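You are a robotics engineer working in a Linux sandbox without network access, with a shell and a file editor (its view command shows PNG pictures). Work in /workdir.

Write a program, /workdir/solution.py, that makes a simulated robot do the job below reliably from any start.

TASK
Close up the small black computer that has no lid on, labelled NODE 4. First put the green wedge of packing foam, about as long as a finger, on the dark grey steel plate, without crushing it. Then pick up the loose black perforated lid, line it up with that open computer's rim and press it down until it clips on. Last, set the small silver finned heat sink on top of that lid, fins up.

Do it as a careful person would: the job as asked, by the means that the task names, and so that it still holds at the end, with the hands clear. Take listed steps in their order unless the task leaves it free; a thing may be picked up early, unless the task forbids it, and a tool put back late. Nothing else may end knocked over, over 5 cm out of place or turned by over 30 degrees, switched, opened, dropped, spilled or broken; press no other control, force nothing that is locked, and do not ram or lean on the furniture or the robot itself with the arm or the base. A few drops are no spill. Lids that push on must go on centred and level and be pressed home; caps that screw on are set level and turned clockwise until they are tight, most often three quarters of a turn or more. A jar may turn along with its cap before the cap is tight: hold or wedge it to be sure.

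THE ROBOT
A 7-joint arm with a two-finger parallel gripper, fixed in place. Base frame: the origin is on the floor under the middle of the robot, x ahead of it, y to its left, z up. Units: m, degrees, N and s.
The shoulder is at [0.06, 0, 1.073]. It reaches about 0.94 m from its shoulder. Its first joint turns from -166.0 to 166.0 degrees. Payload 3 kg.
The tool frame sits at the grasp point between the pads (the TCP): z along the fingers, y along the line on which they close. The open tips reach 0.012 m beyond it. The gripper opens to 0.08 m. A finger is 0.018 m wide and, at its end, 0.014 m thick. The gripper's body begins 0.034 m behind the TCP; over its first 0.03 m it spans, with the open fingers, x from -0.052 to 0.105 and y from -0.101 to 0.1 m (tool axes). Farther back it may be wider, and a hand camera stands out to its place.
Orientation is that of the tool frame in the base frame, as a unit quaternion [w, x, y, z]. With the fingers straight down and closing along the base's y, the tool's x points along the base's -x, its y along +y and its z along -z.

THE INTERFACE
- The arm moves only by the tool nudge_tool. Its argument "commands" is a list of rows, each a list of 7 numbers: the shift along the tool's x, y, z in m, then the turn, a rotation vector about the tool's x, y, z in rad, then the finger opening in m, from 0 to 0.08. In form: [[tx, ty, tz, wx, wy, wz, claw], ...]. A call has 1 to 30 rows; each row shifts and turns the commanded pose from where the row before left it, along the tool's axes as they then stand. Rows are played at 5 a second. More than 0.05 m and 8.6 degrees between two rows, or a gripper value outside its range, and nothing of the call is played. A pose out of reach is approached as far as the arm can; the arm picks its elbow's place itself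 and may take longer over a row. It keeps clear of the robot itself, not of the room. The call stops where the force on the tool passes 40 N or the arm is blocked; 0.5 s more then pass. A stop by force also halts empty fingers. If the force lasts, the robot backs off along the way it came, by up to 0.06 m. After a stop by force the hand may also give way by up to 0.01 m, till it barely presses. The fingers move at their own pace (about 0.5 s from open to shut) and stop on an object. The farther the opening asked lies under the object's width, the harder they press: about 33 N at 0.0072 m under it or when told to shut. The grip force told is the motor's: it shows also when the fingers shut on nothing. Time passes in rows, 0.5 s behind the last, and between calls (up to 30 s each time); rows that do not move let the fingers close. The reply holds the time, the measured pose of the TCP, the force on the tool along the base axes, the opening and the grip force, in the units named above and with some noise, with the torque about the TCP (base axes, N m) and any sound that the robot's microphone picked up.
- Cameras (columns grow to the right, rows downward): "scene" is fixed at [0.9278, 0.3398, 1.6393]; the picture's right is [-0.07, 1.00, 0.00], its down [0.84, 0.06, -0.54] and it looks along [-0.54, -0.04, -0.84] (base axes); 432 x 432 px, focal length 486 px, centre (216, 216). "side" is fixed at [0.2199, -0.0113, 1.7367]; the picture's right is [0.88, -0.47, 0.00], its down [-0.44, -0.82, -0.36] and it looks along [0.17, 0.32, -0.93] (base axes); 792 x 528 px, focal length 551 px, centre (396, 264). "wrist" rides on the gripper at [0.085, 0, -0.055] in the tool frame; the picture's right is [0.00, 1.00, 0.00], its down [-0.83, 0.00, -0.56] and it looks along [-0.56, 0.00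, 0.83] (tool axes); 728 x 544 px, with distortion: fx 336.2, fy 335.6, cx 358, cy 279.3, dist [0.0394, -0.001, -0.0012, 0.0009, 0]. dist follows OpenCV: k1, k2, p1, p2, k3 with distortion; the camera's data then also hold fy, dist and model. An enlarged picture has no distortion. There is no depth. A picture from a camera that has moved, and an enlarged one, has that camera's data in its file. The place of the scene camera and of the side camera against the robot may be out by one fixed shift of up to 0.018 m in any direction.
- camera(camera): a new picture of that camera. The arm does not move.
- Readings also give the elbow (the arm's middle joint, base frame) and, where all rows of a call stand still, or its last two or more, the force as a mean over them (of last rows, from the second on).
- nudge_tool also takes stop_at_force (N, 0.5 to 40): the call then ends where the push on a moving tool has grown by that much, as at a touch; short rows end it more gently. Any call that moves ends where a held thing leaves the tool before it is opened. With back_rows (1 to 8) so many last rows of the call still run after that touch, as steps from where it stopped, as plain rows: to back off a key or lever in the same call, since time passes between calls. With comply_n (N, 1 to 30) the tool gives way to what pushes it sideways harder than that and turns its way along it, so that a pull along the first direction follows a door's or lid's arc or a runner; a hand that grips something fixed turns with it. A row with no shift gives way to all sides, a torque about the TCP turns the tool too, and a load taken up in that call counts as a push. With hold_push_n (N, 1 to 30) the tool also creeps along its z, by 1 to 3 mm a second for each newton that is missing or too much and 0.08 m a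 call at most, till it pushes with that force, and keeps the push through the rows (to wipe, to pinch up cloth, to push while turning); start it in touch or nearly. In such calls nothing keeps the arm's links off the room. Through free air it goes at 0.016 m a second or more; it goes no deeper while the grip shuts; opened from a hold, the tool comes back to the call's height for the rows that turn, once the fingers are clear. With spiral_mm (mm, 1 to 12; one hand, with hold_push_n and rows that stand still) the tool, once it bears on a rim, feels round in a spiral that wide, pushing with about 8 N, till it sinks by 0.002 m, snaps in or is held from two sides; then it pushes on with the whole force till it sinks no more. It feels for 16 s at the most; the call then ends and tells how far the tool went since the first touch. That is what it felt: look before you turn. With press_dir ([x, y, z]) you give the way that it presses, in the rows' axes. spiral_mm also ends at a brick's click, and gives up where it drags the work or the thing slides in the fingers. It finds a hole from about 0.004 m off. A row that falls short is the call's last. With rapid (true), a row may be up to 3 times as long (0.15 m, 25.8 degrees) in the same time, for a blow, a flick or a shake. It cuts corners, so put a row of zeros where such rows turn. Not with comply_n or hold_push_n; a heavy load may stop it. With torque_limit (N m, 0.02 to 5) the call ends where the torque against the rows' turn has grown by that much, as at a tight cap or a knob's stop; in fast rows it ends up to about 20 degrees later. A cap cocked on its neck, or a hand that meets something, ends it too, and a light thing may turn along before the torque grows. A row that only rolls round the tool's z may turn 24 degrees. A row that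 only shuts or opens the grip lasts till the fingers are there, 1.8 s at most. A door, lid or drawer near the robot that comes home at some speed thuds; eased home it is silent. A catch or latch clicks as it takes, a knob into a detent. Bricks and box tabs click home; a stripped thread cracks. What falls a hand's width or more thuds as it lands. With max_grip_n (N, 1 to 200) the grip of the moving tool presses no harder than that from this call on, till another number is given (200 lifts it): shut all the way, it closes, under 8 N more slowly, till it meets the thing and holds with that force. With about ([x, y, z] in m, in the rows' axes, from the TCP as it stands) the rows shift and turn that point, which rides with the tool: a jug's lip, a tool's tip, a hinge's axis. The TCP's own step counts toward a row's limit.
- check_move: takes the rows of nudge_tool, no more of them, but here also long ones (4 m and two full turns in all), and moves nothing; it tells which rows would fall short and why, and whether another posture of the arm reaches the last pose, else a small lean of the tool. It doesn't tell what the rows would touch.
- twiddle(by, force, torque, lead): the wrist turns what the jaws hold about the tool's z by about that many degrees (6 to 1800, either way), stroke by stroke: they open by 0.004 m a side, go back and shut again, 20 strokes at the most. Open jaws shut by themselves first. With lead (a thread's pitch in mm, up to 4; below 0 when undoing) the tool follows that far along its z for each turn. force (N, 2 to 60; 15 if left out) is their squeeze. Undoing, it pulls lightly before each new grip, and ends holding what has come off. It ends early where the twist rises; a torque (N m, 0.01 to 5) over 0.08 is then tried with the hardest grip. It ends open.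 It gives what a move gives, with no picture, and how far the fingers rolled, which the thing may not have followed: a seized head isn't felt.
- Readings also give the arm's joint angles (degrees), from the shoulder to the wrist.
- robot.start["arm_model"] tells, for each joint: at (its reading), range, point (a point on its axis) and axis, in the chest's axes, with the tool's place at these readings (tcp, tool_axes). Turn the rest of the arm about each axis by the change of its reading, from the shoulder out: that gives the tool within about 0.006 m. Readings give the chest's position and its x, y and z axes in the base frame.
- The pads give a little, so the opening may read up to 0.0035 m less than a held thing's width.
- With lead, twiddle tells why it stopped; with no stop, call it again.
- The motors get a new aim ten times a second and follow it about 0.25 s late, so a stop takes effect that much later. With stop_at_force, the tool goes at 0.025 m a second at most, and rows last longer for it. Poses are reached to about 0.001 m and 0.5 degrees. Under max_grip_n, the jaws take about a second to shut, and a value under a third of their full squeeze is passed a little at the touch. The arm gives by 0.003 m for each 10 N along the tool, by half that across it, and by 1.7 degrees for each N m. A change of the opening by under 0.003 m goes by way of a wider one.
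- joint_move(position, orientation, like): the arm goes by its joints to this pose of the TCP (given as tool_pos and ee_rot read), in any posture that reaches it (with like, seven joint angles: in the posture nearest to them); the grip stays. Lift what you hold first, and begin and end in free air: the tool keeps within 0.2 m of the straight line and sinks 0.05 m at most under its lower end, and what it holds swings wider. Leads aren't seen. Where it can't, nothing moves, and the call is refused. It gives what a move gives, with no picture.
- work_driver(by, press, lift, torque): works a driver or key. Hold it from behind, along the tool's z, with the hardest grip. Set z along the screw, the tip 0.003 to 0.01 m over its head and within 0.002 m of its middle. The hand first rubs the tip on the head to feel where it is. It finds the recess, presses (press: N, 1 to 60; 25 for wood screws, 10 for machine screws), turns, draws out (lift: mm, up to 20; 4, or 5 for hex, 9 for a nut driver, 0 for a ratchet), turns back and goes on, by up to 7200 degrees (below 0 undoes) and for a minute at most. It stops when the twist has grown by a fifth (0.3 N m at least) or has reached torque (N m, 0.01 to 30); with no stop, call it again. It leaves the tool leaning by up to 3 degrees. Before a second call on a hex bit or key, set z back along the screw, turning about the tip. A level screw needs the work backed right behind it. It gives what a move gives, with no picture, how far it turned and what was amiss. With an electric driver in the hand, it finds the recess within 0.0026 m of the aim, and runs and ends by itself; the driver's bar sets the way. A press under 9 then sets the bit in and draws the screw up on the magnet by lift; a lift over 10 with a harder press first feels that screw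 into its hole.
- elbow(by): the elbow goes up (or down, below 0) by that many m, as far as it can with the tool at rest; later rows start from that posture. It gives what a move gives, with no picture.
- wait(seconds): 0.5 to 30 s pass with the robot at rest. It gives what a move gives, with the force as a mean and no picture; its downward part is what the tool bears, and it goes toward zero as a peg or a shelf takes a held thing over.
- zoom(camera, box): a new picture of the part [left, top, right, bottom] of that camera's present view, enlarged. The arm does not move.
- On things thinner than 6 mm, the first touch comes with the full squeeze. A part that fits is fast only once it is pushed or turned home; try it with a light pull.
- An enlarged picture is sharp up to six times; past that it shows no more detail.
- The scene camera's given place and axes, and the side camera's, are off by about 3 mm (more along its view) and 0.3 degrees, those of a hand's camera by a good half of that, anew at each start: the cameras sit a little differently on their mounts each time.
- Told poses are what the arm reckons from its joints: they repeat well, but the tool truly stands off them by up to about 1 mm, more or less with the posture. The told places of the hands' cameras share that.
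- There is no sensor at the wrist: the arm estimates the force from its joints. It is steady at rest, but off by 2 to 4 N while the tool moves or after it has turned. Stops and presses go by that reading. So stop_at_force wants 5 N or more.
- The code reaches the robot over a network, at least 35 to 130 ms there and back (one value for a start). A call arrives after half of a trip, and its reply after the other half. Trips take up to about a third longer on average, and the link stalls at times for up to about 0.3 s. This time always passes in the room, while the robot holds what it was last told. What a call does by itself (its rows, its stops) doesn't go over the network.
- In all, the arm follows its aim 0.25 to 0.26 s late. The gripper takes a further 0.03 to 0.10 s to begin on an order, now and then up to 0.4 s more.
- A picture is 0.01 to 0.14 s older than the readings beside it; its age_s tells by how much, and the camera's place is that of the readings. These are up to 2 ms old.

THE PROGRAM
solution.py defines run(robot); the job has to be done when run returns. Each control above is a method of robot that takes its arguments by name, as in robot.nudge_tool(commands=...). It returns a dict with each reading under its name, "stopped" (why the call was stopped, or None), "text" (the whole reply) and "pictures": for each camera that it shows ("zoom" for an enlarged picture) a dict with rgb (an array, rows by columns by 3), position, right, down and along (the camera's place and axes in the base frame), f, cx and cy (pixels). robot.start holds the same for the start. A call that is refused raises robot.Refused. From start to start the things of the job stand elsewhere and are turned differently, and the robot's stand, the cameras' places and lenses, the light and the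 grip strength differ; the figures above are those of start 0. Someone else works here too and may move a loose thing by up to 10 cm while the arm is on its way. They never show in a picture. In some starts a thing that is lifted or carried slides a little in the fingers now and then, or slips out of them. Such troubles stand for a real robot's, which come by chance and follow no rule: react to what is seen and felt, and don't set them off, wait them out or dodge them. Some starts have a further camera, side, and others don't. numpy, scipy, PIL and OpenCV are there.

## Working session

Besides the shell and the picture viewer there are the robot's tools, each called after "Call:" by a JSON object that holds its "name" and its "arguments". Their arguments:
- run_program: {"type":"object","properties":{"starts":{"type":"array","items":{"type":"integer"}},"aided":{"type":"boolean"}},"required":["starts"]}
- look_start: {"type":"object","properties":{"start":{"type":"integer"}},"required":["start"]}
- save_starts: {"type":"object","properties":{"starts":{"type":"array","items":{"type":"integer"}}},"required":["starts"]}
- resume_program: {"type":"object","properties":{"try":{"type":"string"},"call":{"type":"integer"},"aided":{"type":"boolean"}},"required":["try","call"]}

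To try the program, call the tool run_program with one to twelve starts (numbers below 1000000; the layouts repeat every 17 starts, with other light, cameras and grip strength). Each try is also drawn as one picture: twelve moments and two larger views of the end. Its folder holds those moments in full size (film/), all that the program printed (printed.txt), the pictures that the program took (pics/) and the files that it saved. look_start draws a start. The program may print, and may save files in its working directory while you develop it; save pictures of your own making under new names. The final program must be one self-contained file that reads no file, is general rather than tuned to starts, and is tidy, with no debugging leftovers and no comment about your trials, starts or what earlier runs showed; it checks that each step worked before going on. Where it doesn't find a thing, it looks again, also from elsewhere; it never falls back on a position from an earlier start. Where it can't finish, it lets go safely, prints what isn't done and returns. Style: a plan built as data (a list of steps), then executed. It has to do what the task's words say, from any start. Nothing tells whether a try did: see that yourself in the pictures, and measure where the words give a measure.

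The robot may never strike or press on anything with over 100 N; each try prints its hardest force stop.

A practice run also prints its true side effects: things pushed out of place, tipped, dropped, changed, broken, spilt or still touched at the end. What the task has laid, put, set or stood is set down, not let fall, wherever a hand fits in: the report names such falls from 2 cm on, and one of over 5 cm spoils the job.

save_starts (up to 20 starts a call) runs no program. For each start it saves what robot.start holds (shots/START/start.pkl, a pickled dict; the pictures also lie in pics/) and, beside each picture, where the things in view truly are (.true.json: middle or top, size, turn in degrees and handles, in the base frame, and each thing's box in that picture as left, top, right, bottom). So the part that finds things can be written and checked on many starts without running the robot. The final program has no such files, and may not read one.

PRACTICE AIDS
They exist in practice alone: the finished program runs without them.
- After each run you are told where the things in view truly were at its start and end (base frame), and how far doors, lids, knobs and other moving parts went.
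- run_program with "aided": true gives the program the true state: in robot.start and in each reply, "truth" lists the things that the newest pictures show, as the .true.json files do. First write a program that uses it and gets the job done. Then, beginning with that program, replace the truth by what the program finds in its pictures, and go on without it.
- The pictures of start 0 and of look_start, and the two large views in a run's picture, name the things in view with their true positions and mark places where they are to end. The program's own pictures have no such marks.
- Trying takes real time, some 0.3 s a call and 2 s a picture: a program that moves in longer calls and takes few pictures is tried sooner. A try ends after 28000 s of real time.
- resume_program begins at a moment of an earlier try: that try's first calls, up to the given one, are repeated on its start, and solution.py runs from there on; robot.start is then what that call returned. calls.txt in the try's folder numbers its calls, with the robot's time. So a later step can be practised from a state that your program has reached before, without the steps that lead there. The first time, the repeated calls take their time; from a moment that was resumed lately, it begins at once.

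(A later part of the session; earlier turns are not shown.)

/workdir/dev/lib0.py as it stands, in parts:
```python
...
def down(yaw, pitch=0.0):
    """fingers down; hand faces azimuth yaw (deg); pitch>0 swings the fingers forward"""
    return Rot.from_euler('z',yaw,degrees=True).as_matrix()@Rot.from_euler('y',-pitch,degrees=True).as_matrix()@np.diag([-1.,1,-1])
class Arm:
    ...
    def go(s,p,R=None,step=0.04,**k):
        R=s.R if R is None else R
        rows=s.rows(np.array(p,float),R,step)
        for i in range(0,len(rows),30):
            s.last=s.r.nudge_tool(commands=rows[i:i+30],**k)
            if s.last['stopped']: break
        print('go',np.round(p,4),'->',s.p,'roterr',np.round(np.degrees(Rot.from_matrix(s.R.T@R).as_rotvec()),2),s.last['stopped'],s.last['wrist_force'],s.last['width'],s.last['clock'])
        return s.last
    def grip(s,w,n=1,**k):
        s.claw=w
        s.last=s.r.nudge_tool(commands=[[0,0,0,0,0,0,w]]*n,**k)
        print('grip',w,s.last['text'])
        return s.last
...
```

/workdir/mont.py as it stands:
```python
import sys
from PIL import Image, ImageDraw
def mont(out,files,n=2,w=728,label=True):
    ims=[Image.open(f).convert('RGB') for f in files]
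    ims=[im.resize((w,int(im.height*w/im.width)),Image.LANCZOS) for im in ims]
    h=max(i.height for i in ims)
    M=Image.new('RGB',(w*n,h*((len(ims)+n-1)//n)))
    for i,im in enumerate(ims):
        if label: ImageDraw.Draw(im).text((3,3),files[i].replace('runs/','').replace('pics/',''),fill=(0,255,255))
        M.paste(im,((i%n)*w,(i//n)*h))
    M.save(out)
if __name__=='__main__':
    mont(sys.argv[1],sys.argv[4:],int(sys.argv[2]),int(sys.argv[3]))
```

```bash
cd /workdir && grep -v -E '^(chest|elbow|joint|ft_tor|ee_rot)' runs/003_start0/printed.txt | sed -e "s/'size': [^]]*], //" | head -80
```

```text
go [0.45 0.35 1.  ] -> [0.4504 0.3506 1.0007] roterr [-0.   -0.16  0.08] None [0.7, 0.9, 4.1] 0.0499 3.4
go [0.695 0.328 0.9  ] -> [0.6943 0.3287 0.8993] roterr [-0.09  0.31 -0.23] None [3.1, -0.1, 5.0] 0.0499 5.4
[0.6948 0.3281 0.8993] [-0.001, 0.878, -0.478, 0.0] [2.6, 0.5, 4.0]
[0.6947 0.3281 0.8993] [-0.002, 0.878, -0.478, -0.001] [2.6, 0.4, 4.0]
go [0.695 0.328 0.9  ] -> [0.6947 0.3283 0.9001] roterr [-0.1   0.05 -0.13] None [2.6, 0.6, 4.3] 0.0499 7.8
go [0.695 0.328 0.9  ] -> [0.6947 0.3286 0.9002] roterr [ 0.09 -0.31  0.38] None [2.9, 0.7, 4.3] 0.0499 8.5
go [0.695 0.328 0.9  ] -> [0.6951 0.3272 0.8997] roterr [-0.15  0.21 -0.13] None [3.0, 1.2, 3.9] 0.0499 9.3
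   T {'name': 'foam wedge', 'centre': [0.696, 0.34, 0.835], 'yaw': -91.0, 'tilt': 13, 'foot_top_z': [0.82, 0.849]}
go [0.695  0.328  0.8435] -> [0.6949 0.3279 0.8433] roterr [ 0.25 -0.26 -0.13] None [-1.1, -2.0, 1.4] 0.0499 12.2
   T {'name': 'foam wedge', 'centre': [0.696, 0.34, 0.835], 'yaw': -91.0, 'tilt': 13, 'foot_top_z': [0.82, 0.849]}
grip 0.0 clock: 14.9
tool_pos: [0.6949, 0.3279, 0.8433]
wrist_force: [-1.2, -2.2, 1.0]
mean force: [-1.24, -2.21, 1.11]
width: 0.0226
gripper_force: 2.0
   T {'name': 'foam wedge', 'centre': [0.698, 0.335, 0.836], 'yaw': -90.0, 'tilt': 11, 'foot_top_z': [0.821, 0.852]}
go [0.695 0.328 0.89 ] -> [0.6955 0.3276 0.8902] roterr [-0.2   0.11 -0.13] None [-0.8, -2.7, 0.6] 0.0207 17.0
   T {'name': 'foam wedge', 'centre': [0.698, 0.335, 0.883], 'yaw': -90.0, 'tilt': 11, 'foot_top_z': [0.867, 0.899]}
go [0.358 0.086 0.85 ] -> [0.358  0.0847 0.8512] roterr [ 0.31 -0.08  0.26] None [-0.8, -1.9, -1.1] 0.0203 20.5
   T {'name': 'foam wedge', 'centre': [0.364, 0.086, 0.843], 'yaw': -153.0, 'tilt': 11, 'foot_top_z': [0.827, 0.858]}
go [0.358 0.086 0.806] -> [0.359  0.0864 0.8059] roterr [-0.3  -0.17 -0.1 ] None [-1.0, 0.1, 0.5] 0.0199 23.5
clock: 23.5
tool_pos: [0.359, 0.0864, 0.8059]
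wrist_force: [-1.0, 0.1, 0.5]
width: 0.0199
gripper_force: 1.9
   T {'name': 'foam wedge', 'centre': [0.365, 0.087, 0.797], 'yaw': -154.0, 'tilt': 7, 'foot_top_z': [0.784, 0.811]}
grip 0.05 clock: 24.6
tool_pos: [0.3588, 0.0865, 0.8059]
wrist_force: [-0.9, 0.3, 0.4]
mean force: [-0.94, 0.13, 0.39]
width: 0.0499
gripper_force: 0.1
go [0.358 0.086 0.88 ] -> [0.358  0.086  0.8799] roterr [-0.16  0.04  0.  ] None [-0.1, 0.0, -1.5] 0.0499 26.1
   T {'name': 'foam wedge', 'centre': [0.366, 0.086, 0.794], 'yaw': -155.0, 'tilt': 0, 'foot_top_z': [0.785, 0.803]}
go [0.43 0.3  0.85] -> [0.4307 0.2989 0.8503] roterr [ 0.24 -0.24  0.  ] None [0.4, 0.2, 0.4] 0.08 28.7
go [0.43 0.3  0.81] -> [0.4295 0.3013 0.8101] roterr [-0.16  0.32  0.16] None [0.3, 1.2, 0.7] 0.08 30.4
   T {'name': 'black computer lid', 'centre': [0.43, 0.3, 0.782], 'yaw': -90.0, 'tilt': 0, 'foot_top_z': [0.78, 0.784]}
   T {'name': 'black computer lid', 'centre': [0.72, 0.515, 0.831], 'yaw': 88.0, 'tilt': 0, 'foot_top_z': [0.829, 0.833]}
go [0.43  0.3   0.785] -> [0.4297 0.3007 0.7915] roterr [ 0.08 -0.08 -0.16] stopped in row 1: the force on the tool changed by as much as was asked; the commanded pose now lies on the row's line, as far along as the tool got [-1.7, -0.3, -0.7] 0.08 32.3
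clock: 32.3
tool_pos: [0.4297, 0.3007, 0.7915]
wrist_force: [-1.7, -0.3, -0.7]
width: 0.08
gripper_force: 0.1
stopped in row 1: the force on the tool changed by as much as was asked; the commanded pose now lies on the row's line, as far along as the tool got
clock: 33.4
tool_pos: [0.4297, 0.3007, 0.7915]
wrist_force: [-1.5, -0.1, -1.0]
mean force: [-1.73, -0.2, -0.82]
width: 0.08
gripper_force: 0.1
go [0.43   0.3    0.7928] -> [0.4295 0.2999 0.7926] roterr [ 0.16 -0.   -0.16] None [-1.3, 0.0, -0.7] 0.08 34.1
   T {'name': 'black computer lid', 'centre': [0.43, 0.3, 0.782], 'yaw': -90.0, 'tilt': 0, 'foot_top_z': [0.78, 0.784]}
   T {'name': 'black computer lid', 'centre': [0.72, 0.515, 0.831], 'yaw': 88.0, 'tilt': 0, 'foot_top_z': [0.829, 0.833]}
grip 0.0 clock: 35.4
tool_pos: [0.4297, 0.2997, 0.7925]
wrist_force: [-1.0, 0.2, -0.5]
mean force: [-1.32, 0.21, -0.58]
width: 0.0659
gripper_force: 22.3
   T {'name': 'black computer lid', 'centre': [0.429, 0.3, 0.782], 'yaw': -90.0, 'tilt': 0, 'foot_top_z': [0.78, 0.784]}
   T {'name': 'black computer lid', 'centre': [0.72, 0.515, 0.831], 'yaw': 88.0, 'tilt': 0, 'foot_top_z': [0.829, 0.833]}
go [0.43 0.3  0.87] -> [0.4304 0.3001 0.8706] roterr [ 0.16 -0.    0.16] None [0.2, -0.7, 0.8] 0.0659 37.3
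   T {'name': 'black computer lid', 'centre': [0.43, 0.3, 0.86], 'yaw': -90.0, 'tilt': 0, 'foot_top_z': [0.857, 0.862]}
   T {'name': 'black computer lid', 'centre': [0.72, 0.515, 0.831], 'yaw': 88.0, 'tilt': 0, 'foot_top_z': [0.829, 0.833]}
go [0.71  0.333 0.87 ] -> [0.7107 0.3334 0.8691] roterr [0. 0. 0.] None [-2.4, 0.0, -0.2] 0.0659 40.0
   T {'name': 'studded computer', 'centre': [0.71, 0.333, 0.817], 'yaw': 87.0, 'tilt': 0, 'foot_top_z': [0.805, 0.828]}
   T {'name': 'black computer lid', 'centre': [0.71, 0.333, 0.859], 'yaw': -93.0, 'tilt': 0, 'foot_top_z': [0.857, 0.862]}
go [0.71  0.333 0.85 ] -> [0.7095 0.3328 0.8501] roterr [-0.08 -0.08  0.  ] None [-1.2, -0.1, 1.1] 0.0659 40.9
go [0.71  0.333 0.85 ] -> [0.7102 0.3328 0.8501] roterr [-0.   -0.16  0.  ] None [-1.1, -0.5, 1.4] 0.0659 41.6
   T {'name': 'studded computer', 'centre': [0.71, 0.333, 0.817], 'yaw': 87.0, 'tilt': 0, 'foot_top_z': [0.805, 0.828]}
   T {'name': 'black computer lid', 'centre': [0.71, 0.333, 0.84], 'yaw': -93.0, 'tilt': 0, 'foot_top_z': [0.838, 0.843]}
go [0.71  0.333 0.83 ] -> [0.7105 0.333  0.8419] roterr [-0.08 -0.08  0.  ] stopped in row 1: the force on the tool changed by as much as was asked; the commanded pose now lies on the row's line, as far along as the tool got [1.2, -0.9, 0.4] 0.0659 43.1
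clock: 43.1
tool_pos: [0.7105, 0.333, 0.8419]
wrist_force: [1.2, -0.9, 0.4]
width: 0.0659
gripper_force: 22.3
```

```bash
cd /workdir/runs/003_start0/pics; ls *.png | tr '\n' ' '; F=($(ls *_wrist.png)); python3 /workdir/mont.py /workdir/pics/a.png 3 600 ${F[1]} ${F[3]} ${F[5]} ${F[7]} ${F[8]} ${F[10]} ${F[12]} ${F[13]} ${F[16]}
```

```text
000_scene.png 000_side.png 000_wrist.png 009_wrist.png 012_wrist.png 014_wrist.png 016_wrist.png 019_wrist.png 021_wrist.png 025_wrist.png 028_wrist.png 033_wrist.png 035_wrist.png 038_wrist.png 040_wrist.png 043_wrist.png 046_wrist.png 048_wrist.png 052_wrist.png 
```

View /workdir/pics/a.png

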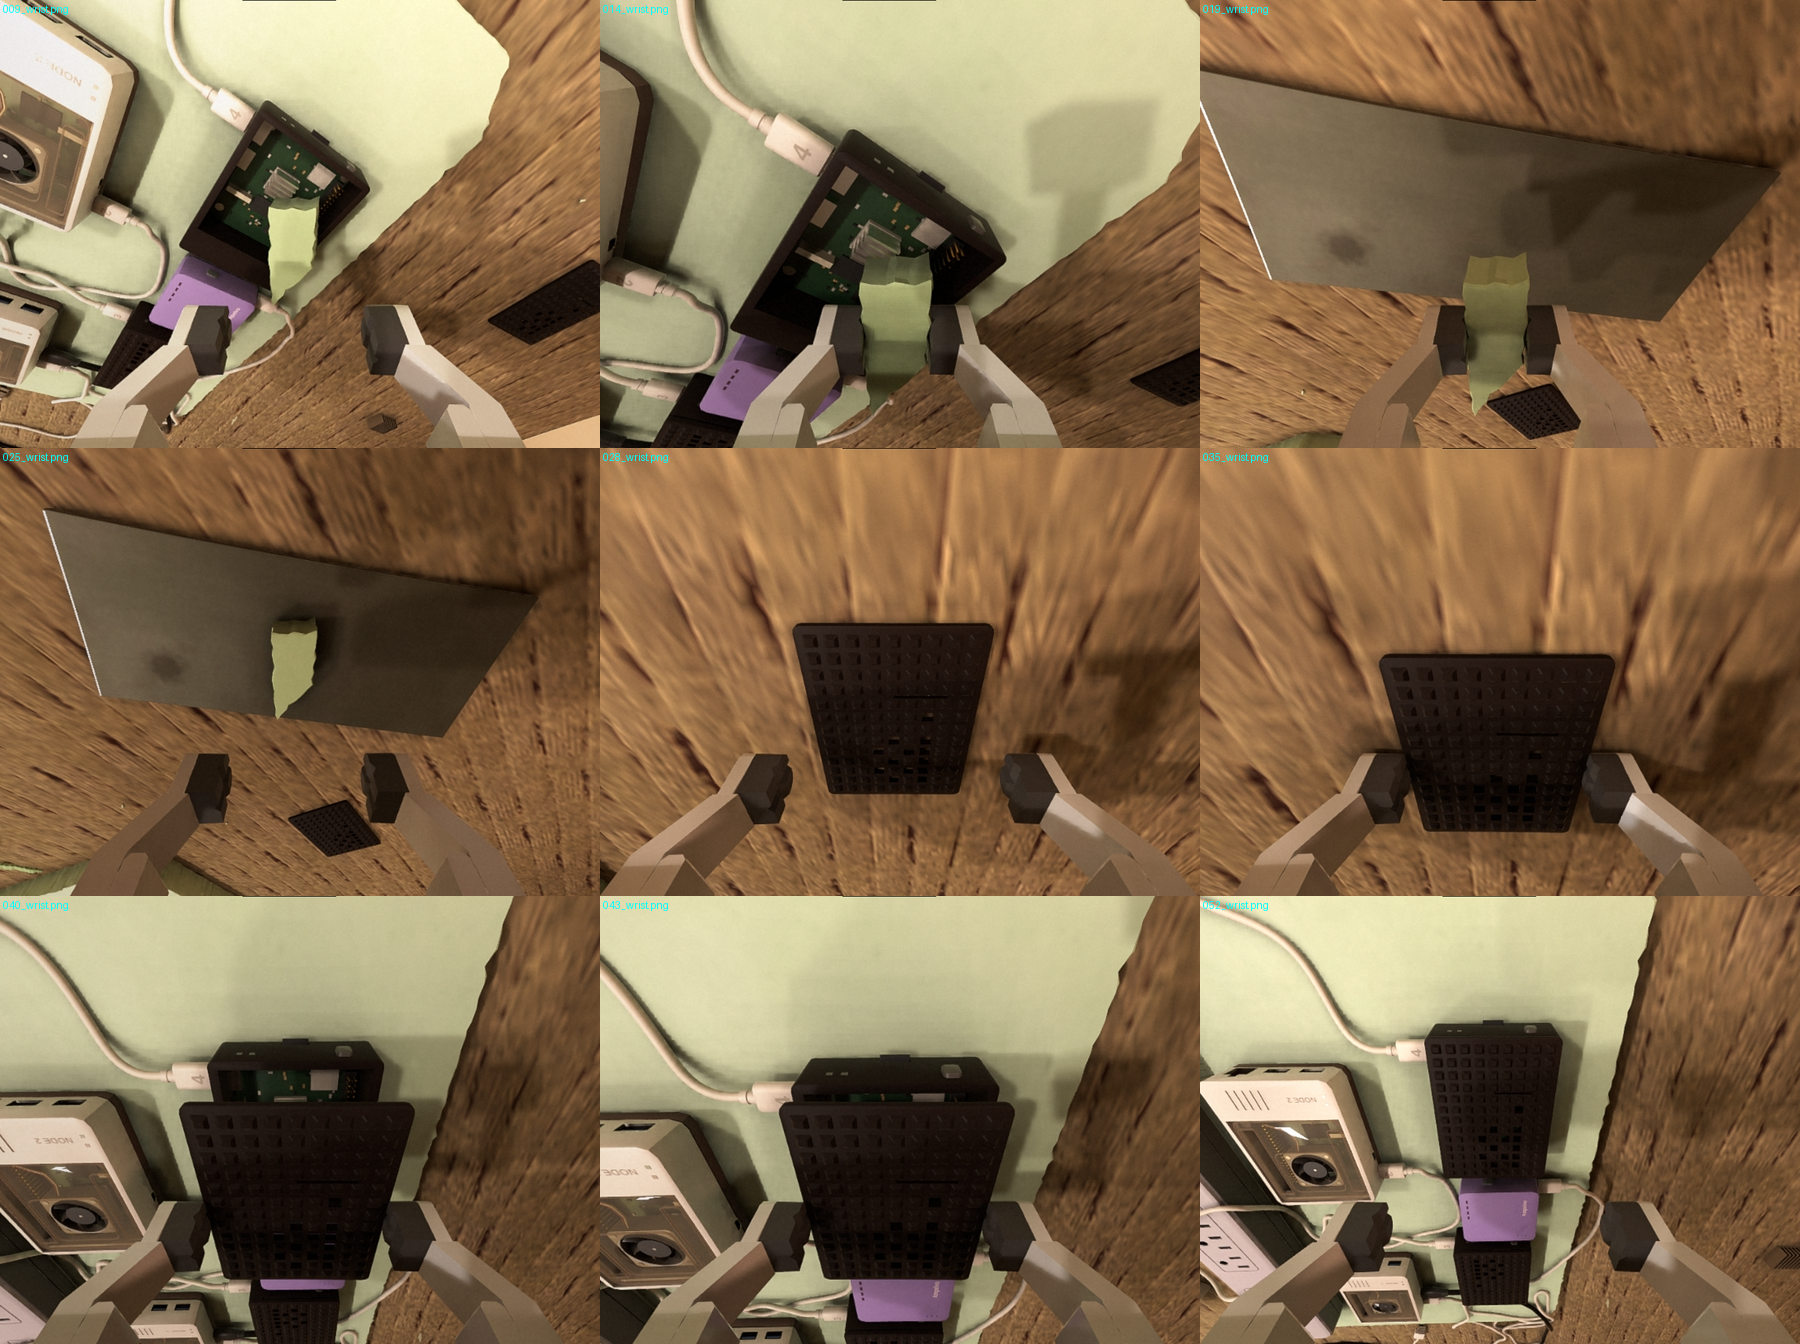

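```bash
cd /workdir && grep -n -i -E 'short|reach|row ' runs/002_start0/printed.txt | cut -c1-400; cat runs/003_start0/calls.txt | tail -12; cat dev/lib0.py > solution.py; cat >> solution.py <<'E'
def run(robot):
    a=Arm(robot); a.claw=0
    def tr(r):
        print('   ',r['tool_pos'],r['wrist_force'],r.get('mean force'),r['ft_torque'],r['width'],[l for l in r['text'].split('\n') if l.split(':')[0] not in r or 'heard' in l],r.get('heard'))
        for t in r['truth']:
            if t['name'] in ('black computer lid','studded computer') and t['centre'][1]<0.45: print('   T',t['name'],t['centre'],t['yaw'],t['tilt'],t['foot_top_z'])
    print(robot.check_move(commands=[[0,-0.2,0,0,0,0,0]]))
    print(robot.check_move(commands=[[0,-0.09,0,0,0,0,0]])['text'])
    print(robot.check_move(commands=[[0,0.05,0,0,0,0,0]])['text'])
    for dx,dy,dyaw in ((0,0.005,0),(0.004,0,0),(0,0,6),(0,0.003,0),(0,0,3),(0,0.002,0),(0,0.001,0)):
        R=down(87+dyaw)
        a.go([0.71+dx,0.333+dy,0.85],R);a.go([0.71+dx,0.333+dy,0.85],R); tr(a.last)
        a.last=robot.nudge_tool(commands=[[0,0,0.002,0,0,0,0]]*8,stop_at_force=6); tr(a.last)
        for F in (5,10,15,20):
            a.last=robot.nudge_tool(commands=[[0,0,0,0,0,0,0]]*4,hold_push_n=F); print('F',F); tr(a.last)
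            if 'snap' in a.last['text']: break
        if 'snap' in a.last['text']: break
    for i in range(6):
        a.last=robot.nudge_tool(commands=[[0,0,-0.001,0,0,0,0]]); tr(a.last)
E
```

```text
29:out of reach, approached as far as the arm can: row 7 (row 7: the arm is stretched; short by 0.029 m and 2.0 degrees)
32:chest axes: [[1.0, 0.0, 0.0001], [0.0, 1.0, 0.0], [-0.0001, 0.0, 1.0]] [] ['stopped', 'text', 'clock', 'tool_pos', 'ee_rot', 'wrist_force', 'ft_torque', 'width', 'gripper_force', 'joint angles', 'elbow', 'out of reach, approached as far as the arm can', "joints allow a turn about the tool's z of", 'chest position', 'chest axes', 'truth', 'pictures']
76:out of reach, approached as far as the arm can: row 3 (row 3: the arm is stretched; short by 0.003 m and 2.0 degrees)
79:chest axes: [[1.0, 0.0, 0.0], [0.0, 1.0, 0.0], [0.0, 0.0, 1.0]] [] ['stopped', 'text', 'clock', 'tool_pos', 'ee_rot', 'wrist_force', 'ft_torque', 'width', 'gripper_force', 'joint angles', 'elbow', 'out of reach, approached as far as the arm can', "joints allow a turn about the tool's z of", 'chest position', 'chest axes', 'truth', 'pictures']
33 40.0 s nudge_tool
34 40.1 s camera
35 40.9 s nudge_tool
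36 41.6 s nudge_tool
37 41.7 s camera
38 43.1 s nudge_tool
39 43.1 s camera
40 45.4 s nudge_tool
41 45.4 s camera
42 47.3 s nudge_tool
43 48.5 s nudge_tool
44 48.6 s camera
```

Call:
{"name": "resume_program", "arguments": {"try": "003_start0", "call": 37, "aided": true}}

```text
start 0: the program ran to its end; ended at 65 s after 23 calls; force stops 0; side effects: pc4/cap is still touched; picture: runs/004_start0/film.png
truly, at the start (base frame, m): foam wedge middle [0.696, 0.34, 0.835], turned -91.0 degrees; steel plate middle [0.358, 0.086, 0.782], turned 50.0 degrees; studded computer middle [0.71, 0.333, 0.817], turned 87.0 degrees; heat sink middle [0.399, 0.565, 0.785], turned -3.0 degrees; black computer lid middle [0.43, 0.3, 0.782], turned -90.0 degrees
truly, at the end (base frame, m): foam wedge middle [0.366, 0.086, 0.794], turned -155.0 degrees; steel plate middle [0.358, 0.086, 0.782], turned 50.0 degrees; studded computer middle [0.715, 0.332, 0.817], turned 88.0 degrees; heat sink middle [0.399, 0.565, 0.785], turned -3.0 degrees; black computer lid middle [0.715, 0.332, 0.831], turned -94.0 degrees; memory card middle [0.714, 0.29, 0.809], turned 178.0 degrees; node 4 power button middle [0.694, 0.285, 0.82], slid to -0.0 (shut 0.0, open 0.001); adapter lead plug middle [0.756, 0.296, 0.813], turned 88.0 degrees; router power plug middle [0.673, 0.41, 0.813], turned -92.0 degrees; adapter lead plug middle [0.789, 0.387, 0.813], turned -92.0 degrees; mini router middle [0.712, 0.427, 0.817], turned -92.0 degrees; clear computer lid middle [0.831, 0.363, 0.828], turned -92.0 degrees; fan-cooled computer middle [0.831, 0.353, 0.817], turned -92.0 degrees; node 2 cooling fan middle [0.832, 0.371, 0.823], turned to -0.0 degrees (shut 0.0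, open 360.0); foam board middle [0.802, 0.434, 0.792], turned -90.0 degrees; adapter lead plug middle [0.762, 0.479, 0.813], turned 88.0 degrees
truly, parts that move: node 2 cooling fan turns from 0 (shut) to 360 (open) degrees: -0 at the start, -0 to -0 on the way, -0 at the end; node 4 power button slides from 0 (shut) to 1 (open) mm: -0 at the start, -0 to -0 on the way, -0 at the end
18, 0.8416] [0.2, 0.6, 2.7] None [-0.06, 0.05, 0.21] 0.0659 [] None
   T studded computer [0.714, 0.332, 0.817] 88.0 0 [0.805, 0.828]
   T black computer lid [0.715, 0.332, 0.832] -94.0 1 [0.829, 0.834]
F 5
    [0.7143, 0.3319, 0.8414] [0.7, 0.7, 4.5] [0.68, 0.65, 3.98] [-0.02, 0.15, 0.25] 0.0659 [] None
   T studded computer [0.714, 0.332, 0.817] 88.0 0 [0.805, 0.828]
   T black computer lid [0.714, 0.332, 0.832] -94.0 0 [0.83, 0.834]
F 10
    [0.7147, 0.332, 0.8412] [-0.2, 0.0, 9.3] [-0.45, -0.08, 8.75] [0.02, 0.09, 0.2] 0.0659 [] None
   T studded computer [0.714, 0.332, 0.817] 88.0 0 [0.805, 0.828]
   T black computer lid [0.715, 0.333, 0.832] -94.0 0 [0.829, 0.834]
F 15
    [0.7151, 0.3322, 0.841] [-1.4, -0.6, 14.4] [-1.52, -0.16, 13.52] [-0.1, 0.16, 0.15] 0.0659 [] None
   T studded computer [0.715, 0.332, 0.817] 88.0 0 [0.805, 0.828]
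   T black computer lid [0.715, 0.333, 0.831] -94.0 0 [0.829, 0.834]
F 20
    [0.7155, 0.332, 0.84] [-4.3, -1.9, 20.3] [-4.16, -1.54, 18.59] [-0.18, 0.15, 0.15] 0.0659 ['heard: snap'] snap
   T studded computer [0.715, 0.333, 0.817] 88.0 0 [0.805, 0.828]
   T black computer lid [0.715, 0.333, 0.83] -94.0 0 [0.828, 0.832]
    [0.7157, 0.3321, 0.8399] [-3.5, 0.4, 18.1] None [-0.14, 0.16, 0.14] 0.0659 [] None
   T studded computer [0.715, 0.333, 0.817] 88.0 0 [0.805, 0.828]
   T black computer lid [0.715, 0.333, 0.83] -94.0 0 [0.828, 0.833]
    [0.7158, 0.3321, 0.8399] [-0.2, 1.3, 16.0] None [-0.14, 0.1, 0.07] 0.0659 [] None
   T studded computer [0.715, 0.333, 0.817] 88.0 0 [0.805, 0.828]
   T black computer lid [0.715, 0.333, 0.83] -94.0 0 [0.828, 0.833]
    [0.7158, 0.3321, 0.8399] [0.4, 1.8, 14.0] None [-0.16, 0.05, 0.04] 0.0659 [] None
   T studded computer [0.715, 0.333, 0.817] 88.0 0 [0.805, 0.828]
   T black computer lid [0.715, 0.333, 0.831] -94.0 0 [0.828, 0.833]
    [0.7157, 0.3321, 0.8399] [0.9, 0.7, 12.8] None [-0.2, 0.07, 0.02] 0.0659 [] None
   T studded computer [0.715, 0.333, 0.817] 88.0 0 [0.805, 0.828]
   T black computer lid [0.715, 0.333, 0.831] -94.0 0 [0.829, 0.833]
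    [0.7158, 0.3321, 0.84] [-1.0, 1.8, 11.3] None [-0.18, -0.04, -0.02] 0.0659 [] None
   T studded computer [0.715, 0.333, 0.817] 88.0 0 [0.805, 0.828]
   T black computer lid [0.715, 0.333, 0.831] -94.0 0 [0.829, 0.833]
    [0.7155, 0.3319, 0.84] [-1.4, -1.0, 10.1] None [-0.09, 0.0, 0.07] 0.0659 [] None
   T studded computer [0.715, 0.332, 0.817] 88.0 0 [0.805, 0.828]
   T black computer lid [0.715, 0.332, 0.831] -94.0 0 [0.829, 0.833]
```

```bash
cd /workdir && head -42 runs/004_start0/printed.txt | cut -c1-330
```

```text
{'stopped': None, 'text': 'would fall short: row 1 (row 1: the arm is stretched; short by 0.113 m and 0.0 degrees; no clear posture reaches the last pose from here)', 'would fall short': 'row 1 (row 1: the arm is stretched; short by 0.113 m and 0.0 degrees; no clear posture reaches the last pose from here)', 'truth': [{'name': '
every row is in reach
every row is in reach
go [0.71  0.338 0.85 ] -> [0.709  0.3382 0.8502] roterr [0.   0.16 0.  ] None [-0.5, -0.4, 0.5] 0.0659 42.8
go [0.71  0.338 0.85 ] -> [0.7102 0.3378 0.8499] roterr [-0.   -0.16 -0.08] None [-0.7, -0.7, 0.7] 0.0659 43.5
    [0.7102, 0.3378, 0.8499] [-0.7, -0.7, 0.7] None [-0.04, 0.03, 0.26] 0.0659 [] None
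   T studded computer [0.71, 0.333, 0.817] 87.0 0 [0.805, 0.828]
   T black computer lid [0.71, 0.338, 0.84] -93.0 0 [0.838, 0.842]
    [0.7109, 0.3378, 0.8404] [-0.2, -0.5, 0.5] None [0.06, 0.01, 0.04] 0.0659 [] None
   T studded computer [0.71, 0.333, 0.817] 87.0 0 [0.805, 0.828]
   T black computer lid [0.711, 0.338, 0.83] -93.0 0 [0.828, 0.832]
F 5
    [0.7113, 0.3381, 0.8403] [0.2, -1.4, 4.7] [-0.51, -1.43, 4.09] [0.02, -0.14, -0.04] 0.0659 [] None
   T studded computer [0.71, 0.333, 0.817] 87.0 0 [0.805, 0.828]
   T black computer lid [0.711, 0.339, 0.83] -93.0 0 [0.828, 0.832]
F 10
    [0.7115, 0.3381, 0.8401] [-1.1, -2.2, 10.0] [-1.12, -2.41, 8.98] [0.01, -0.1, -0.06] 0.0659 [] None
   T studded computer [0.711, 0.333, 0.817] 87.0 0 [0.805, 0.828]
   T black computer lid [0.711, 0.339, 0.83] -93.0 0 [0.828, 0.832]
F 15
    [0.712, 0.3384, 0.84] [-2.5, -2.0, 14.7] [-2.71, -2.51, 13.71] [0.07, 0.02, -0.13] 0.0659 [] None
   T studded computer [0.711, 0.333, 0.817] 87.0 0 [0.805, 0.828]
   T black computer lid [0.712, 0.339, 0.83] -93.0 0 [0.828, 0.832]
F 20
    [0.7125, 0.3389, 0.8398] [-2.2, -2.1, 19.4] [-2.0, -2.07, 18.46] [0.08, 0.04, 0.0] 0.0659 [] None
   T studded computer [0.711, 0.333, 0.817] 87.0 0 [0.805, 0.828]
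   T black computer lid [0.712, 0.339, 0.83] -93.0 0 [0.828, 0.832]
go [0.714 0.333 0.85 ] -> [0.7118 0.3333 0.8402] roterr [-0.16  0.    0.25] None [0.5, 1.3, 3.8] 0.0659 52.0
go [0.714 0.333 0.85 ] -> [0.7142 0.3314 0.847 ] roterr [ 0.32 -0.33 -0.56] None [0.1, 0.1, -0.5] 0.0659 52.8
    [0.7142, 0.3314, 0.847] [0.1, 0.1, -0.5] None [-0.05, -0.07, -0.25] 0.0659 [] None
   T studded computer [0.712, 0.332, 0.817] 88.0 0 [0.805, 0.828]
   T black computer lid [0.714, 0.332, 0.837] -94.0 1 [0.835, 0.84]
    [0.7145, 0.3318, 0.8416] [0.2, 0.6, 2.7] None [-0.06, 0.05, 0.21] 0.0659 [] None
   T studded computer [0.714, 0.332, 0.817] 88.0 0 [0.805, 0.828]
   T black computer lid [0.715, 0.332, 0.832] -94.0 1 [0.829, 0.834]
F 5
    [0.7143, 0.3319, 0.8414] [0.7, 0.7, 4.5] [0.68, 0.65, 3.98] [-0.02, 0.15, 0.25] 0.0659 [] None
   T studded computer [0.714, 0.332, 0.817] 88.0 0 [0.805, 0.828]
   T black computer lid [0.714, 0.332, 0.832] -94.0 0 [0.83, 0.834]
F 10
    [0.7147, 0.332, 0.8412] [-0.2, 0.0, 9.3] [-0.45, -0.08, 8.75] [0.02, 0.09, 0.2] 0.0659 [] None
   T studded computer [0.714, 0.332, 0.817] 88.0 0 [0.805, 0.828]
```

```bash
cd /workdir && sed -e "s/        print('go'.*/        s.note('go',p)/; s/        print('grip'.*/        s.note('grip',None)/" dev/lib0.py > solution.py; cat >> solution.py <<'E'
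N={'W':'foam wedge','L':'black computer lid','C':'studded computer','H':'heat sink','P':'steel plate'}
def wrap(a): return (a+180)%360-180
def run(robot):
    a=Arm(robot)
    S={}
    def upd(r):
        ch=[]
        for k,n in N.items():
            c=[t for t in r['truth'] if t['name']==n]
            if k=='L': c=[t for t in c if not (abs(t['centre'][2]-0.831)<0.002 and 'C' in S and 0.15<np.linalg.norm(np.array(t['centre'][:2])-S['C'][:2])<0.22)]
            if k=='C' and k in S: c=[t for t in c if np.linalg.norm(np.array(t['centre'][:2])-S['C'][:2])<0.13]
            if not c: continue
            t=c[0]; v=np.array([*t['centre'],t['yaw'],t['tilt']])
            if k not in S or np.abs(v-S[k]).max()>1e-4: ch.append(f"{k}={v.tolist()}")
            S[k]=v
        return ch
    def note(what,p):
        r=a.last
        ex=[l for l in r['text'].split('\n') if l.split(':')[0] not in ('clock','tool_pos','ee_rot','wrist_force','ft_torque','width','gripper_force','joint angles','elbow','chest position','chest axes','mean force',"joints allow a turn about the tool's z of")]
        print(r['clock'],what,r['tool_pos'],'w',r['width'],r['gripper_force'],'F',r['wrist_force'],'q7',r['joint angles'][6],ex,*upd(r))
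    a.note=note
    print(upd(robot.camera(camera='scene')),list(robot.start['pictures']))
    def snap(): print('snap',*upd(robot.camera(camera='wrist')))
    def az(p): return np.degrees(np.arctan2(p[1],p[0]-0.06))
    def near(y,ref,sym): return ref+((y-ref+sym/2)%sym-sym/2)
    def travel(p,yaw,R=None):
        y0=az(a.p)-a.last['joint angles'][6]; f=-a.R[:,0]; y0=near(np.degrees(np.arctan2(f[1],f[0])),y0,360)
        if abs(yaw-y0)>150: a.go((a.p+p)/2,down((yaw+y0)/2))
        a.go(p,down(yaw) if R is None else R,step=0.035)
    def wpose():
        w=S['W']; y=w[3]+214
        c,s=np.cos(np.radians(w[3]+91)),np.sin(np.radians(w[3]+91))
        return np.array([w[0]-0.002*c+0.010*s,w[1]-0.002*s-0.010*c,w[2]+0.0085]),y
    a.claw=0.05
    for i in range(2):
        p,y=wpose(); y=near(y,az(p)+45,180)
        travel(p+[0,0,0.07],y); snap()
    a.go(p,down(y),stop_at_force=7); a.grip(0,max_grip_n=4)
    a.go(p+[0,0,0.04],step=0.015); snap()
    for i in range(2):
        P=S['P']; y=near(P[3]+90,az(P)+60,180)
        travel(np.array([P[0],P[1],0.87]),y); snap()
    a.go([P[0],P[1],0.8055],down(y),stop_at_force=7); a.grip(0.05); a.go(a.p+[0,0,0.08]); snap()
    a.claw=0.08
    print(upd(robot.camera(camera='scene')))
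    for h in (0.08,0.025):
        L=S['L']; y=near(L[3],az(L)+45,180)
        travel(np.array([L[0],L[1],0.792+h]),y); snap()
    L=S['L']; a.go([L[0],L[1],0.793],down(y),stop_at_force=7); a.grip(0,max_grip_n=25)
    a.go(a.p+[0,0,0.075],step=0.015); snap()
    C=S['C']; y=near(C[3],az(C)+45,180)
    travel(np.array([C[0],C[1],0.868]),y); snap()
    for i in range(2):
        d=S['C'][:2]-S['L'][:2]
        if np.linalg.norm(d)>0.11: break
        a.go([*(a.p[:2]+d),0.85],down(near(S['C'][3],y,180)))
    else:
        snap()
        a.last=robot.nudge_tool(commands=[[0,0,0.002,0,0,0,0]]*8,stop_at_force=6); note('touch',0)
        a.last=robot.nudge_tool(commands=[[0,0,0,0,0,0,0]]*6,hold_push_n=24); note('press',0)
        a.last=robot.nudge_tool(commands=[[0,0,0,0,0,0,0]]*6,hold_push_n=2); note('unload',0)
    a.grip(0.08); a.go(a.p+[0,0,0.06]); snap()
    print(upd(robot.camera(camera='scene')))
    a.claw=0.06
    for h in (0.08,0.03):
        H=S['H']; y=near(H[3],az(H)+30,90)
        r=np.hypot(H[0]-0.06,H[1]); lean=max(0,(r-0.795)/0.207)
        R=Rot.from_rotvec(lean*np.array([H[1],0.06-H[0],0])/r).as_matrix()@down(y)
        travel(np.array([H[0],H[1],0.794+h]),y,R); snap()
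    H=S['H']; a.go([H[0],H[1],0.794],R,stop_at_force=7); a.grip(0,max_grip_n=15)
    a.go(a.p+[0,0,0.075],step=0.015); snap()
    C=S['C']; y=near(C[3],az(C)+45,180)
    travel(np.array([C[0],C[1],0.868]),y); snap()
    a.go([C[0],C[1],0.84],down(y),stop_at_force=6); a.grip(0.06); a.go(a.p+[0,0,0.08]); snap()
E
cp solution.py dev/aided1.py
```

```text
(no output)
```

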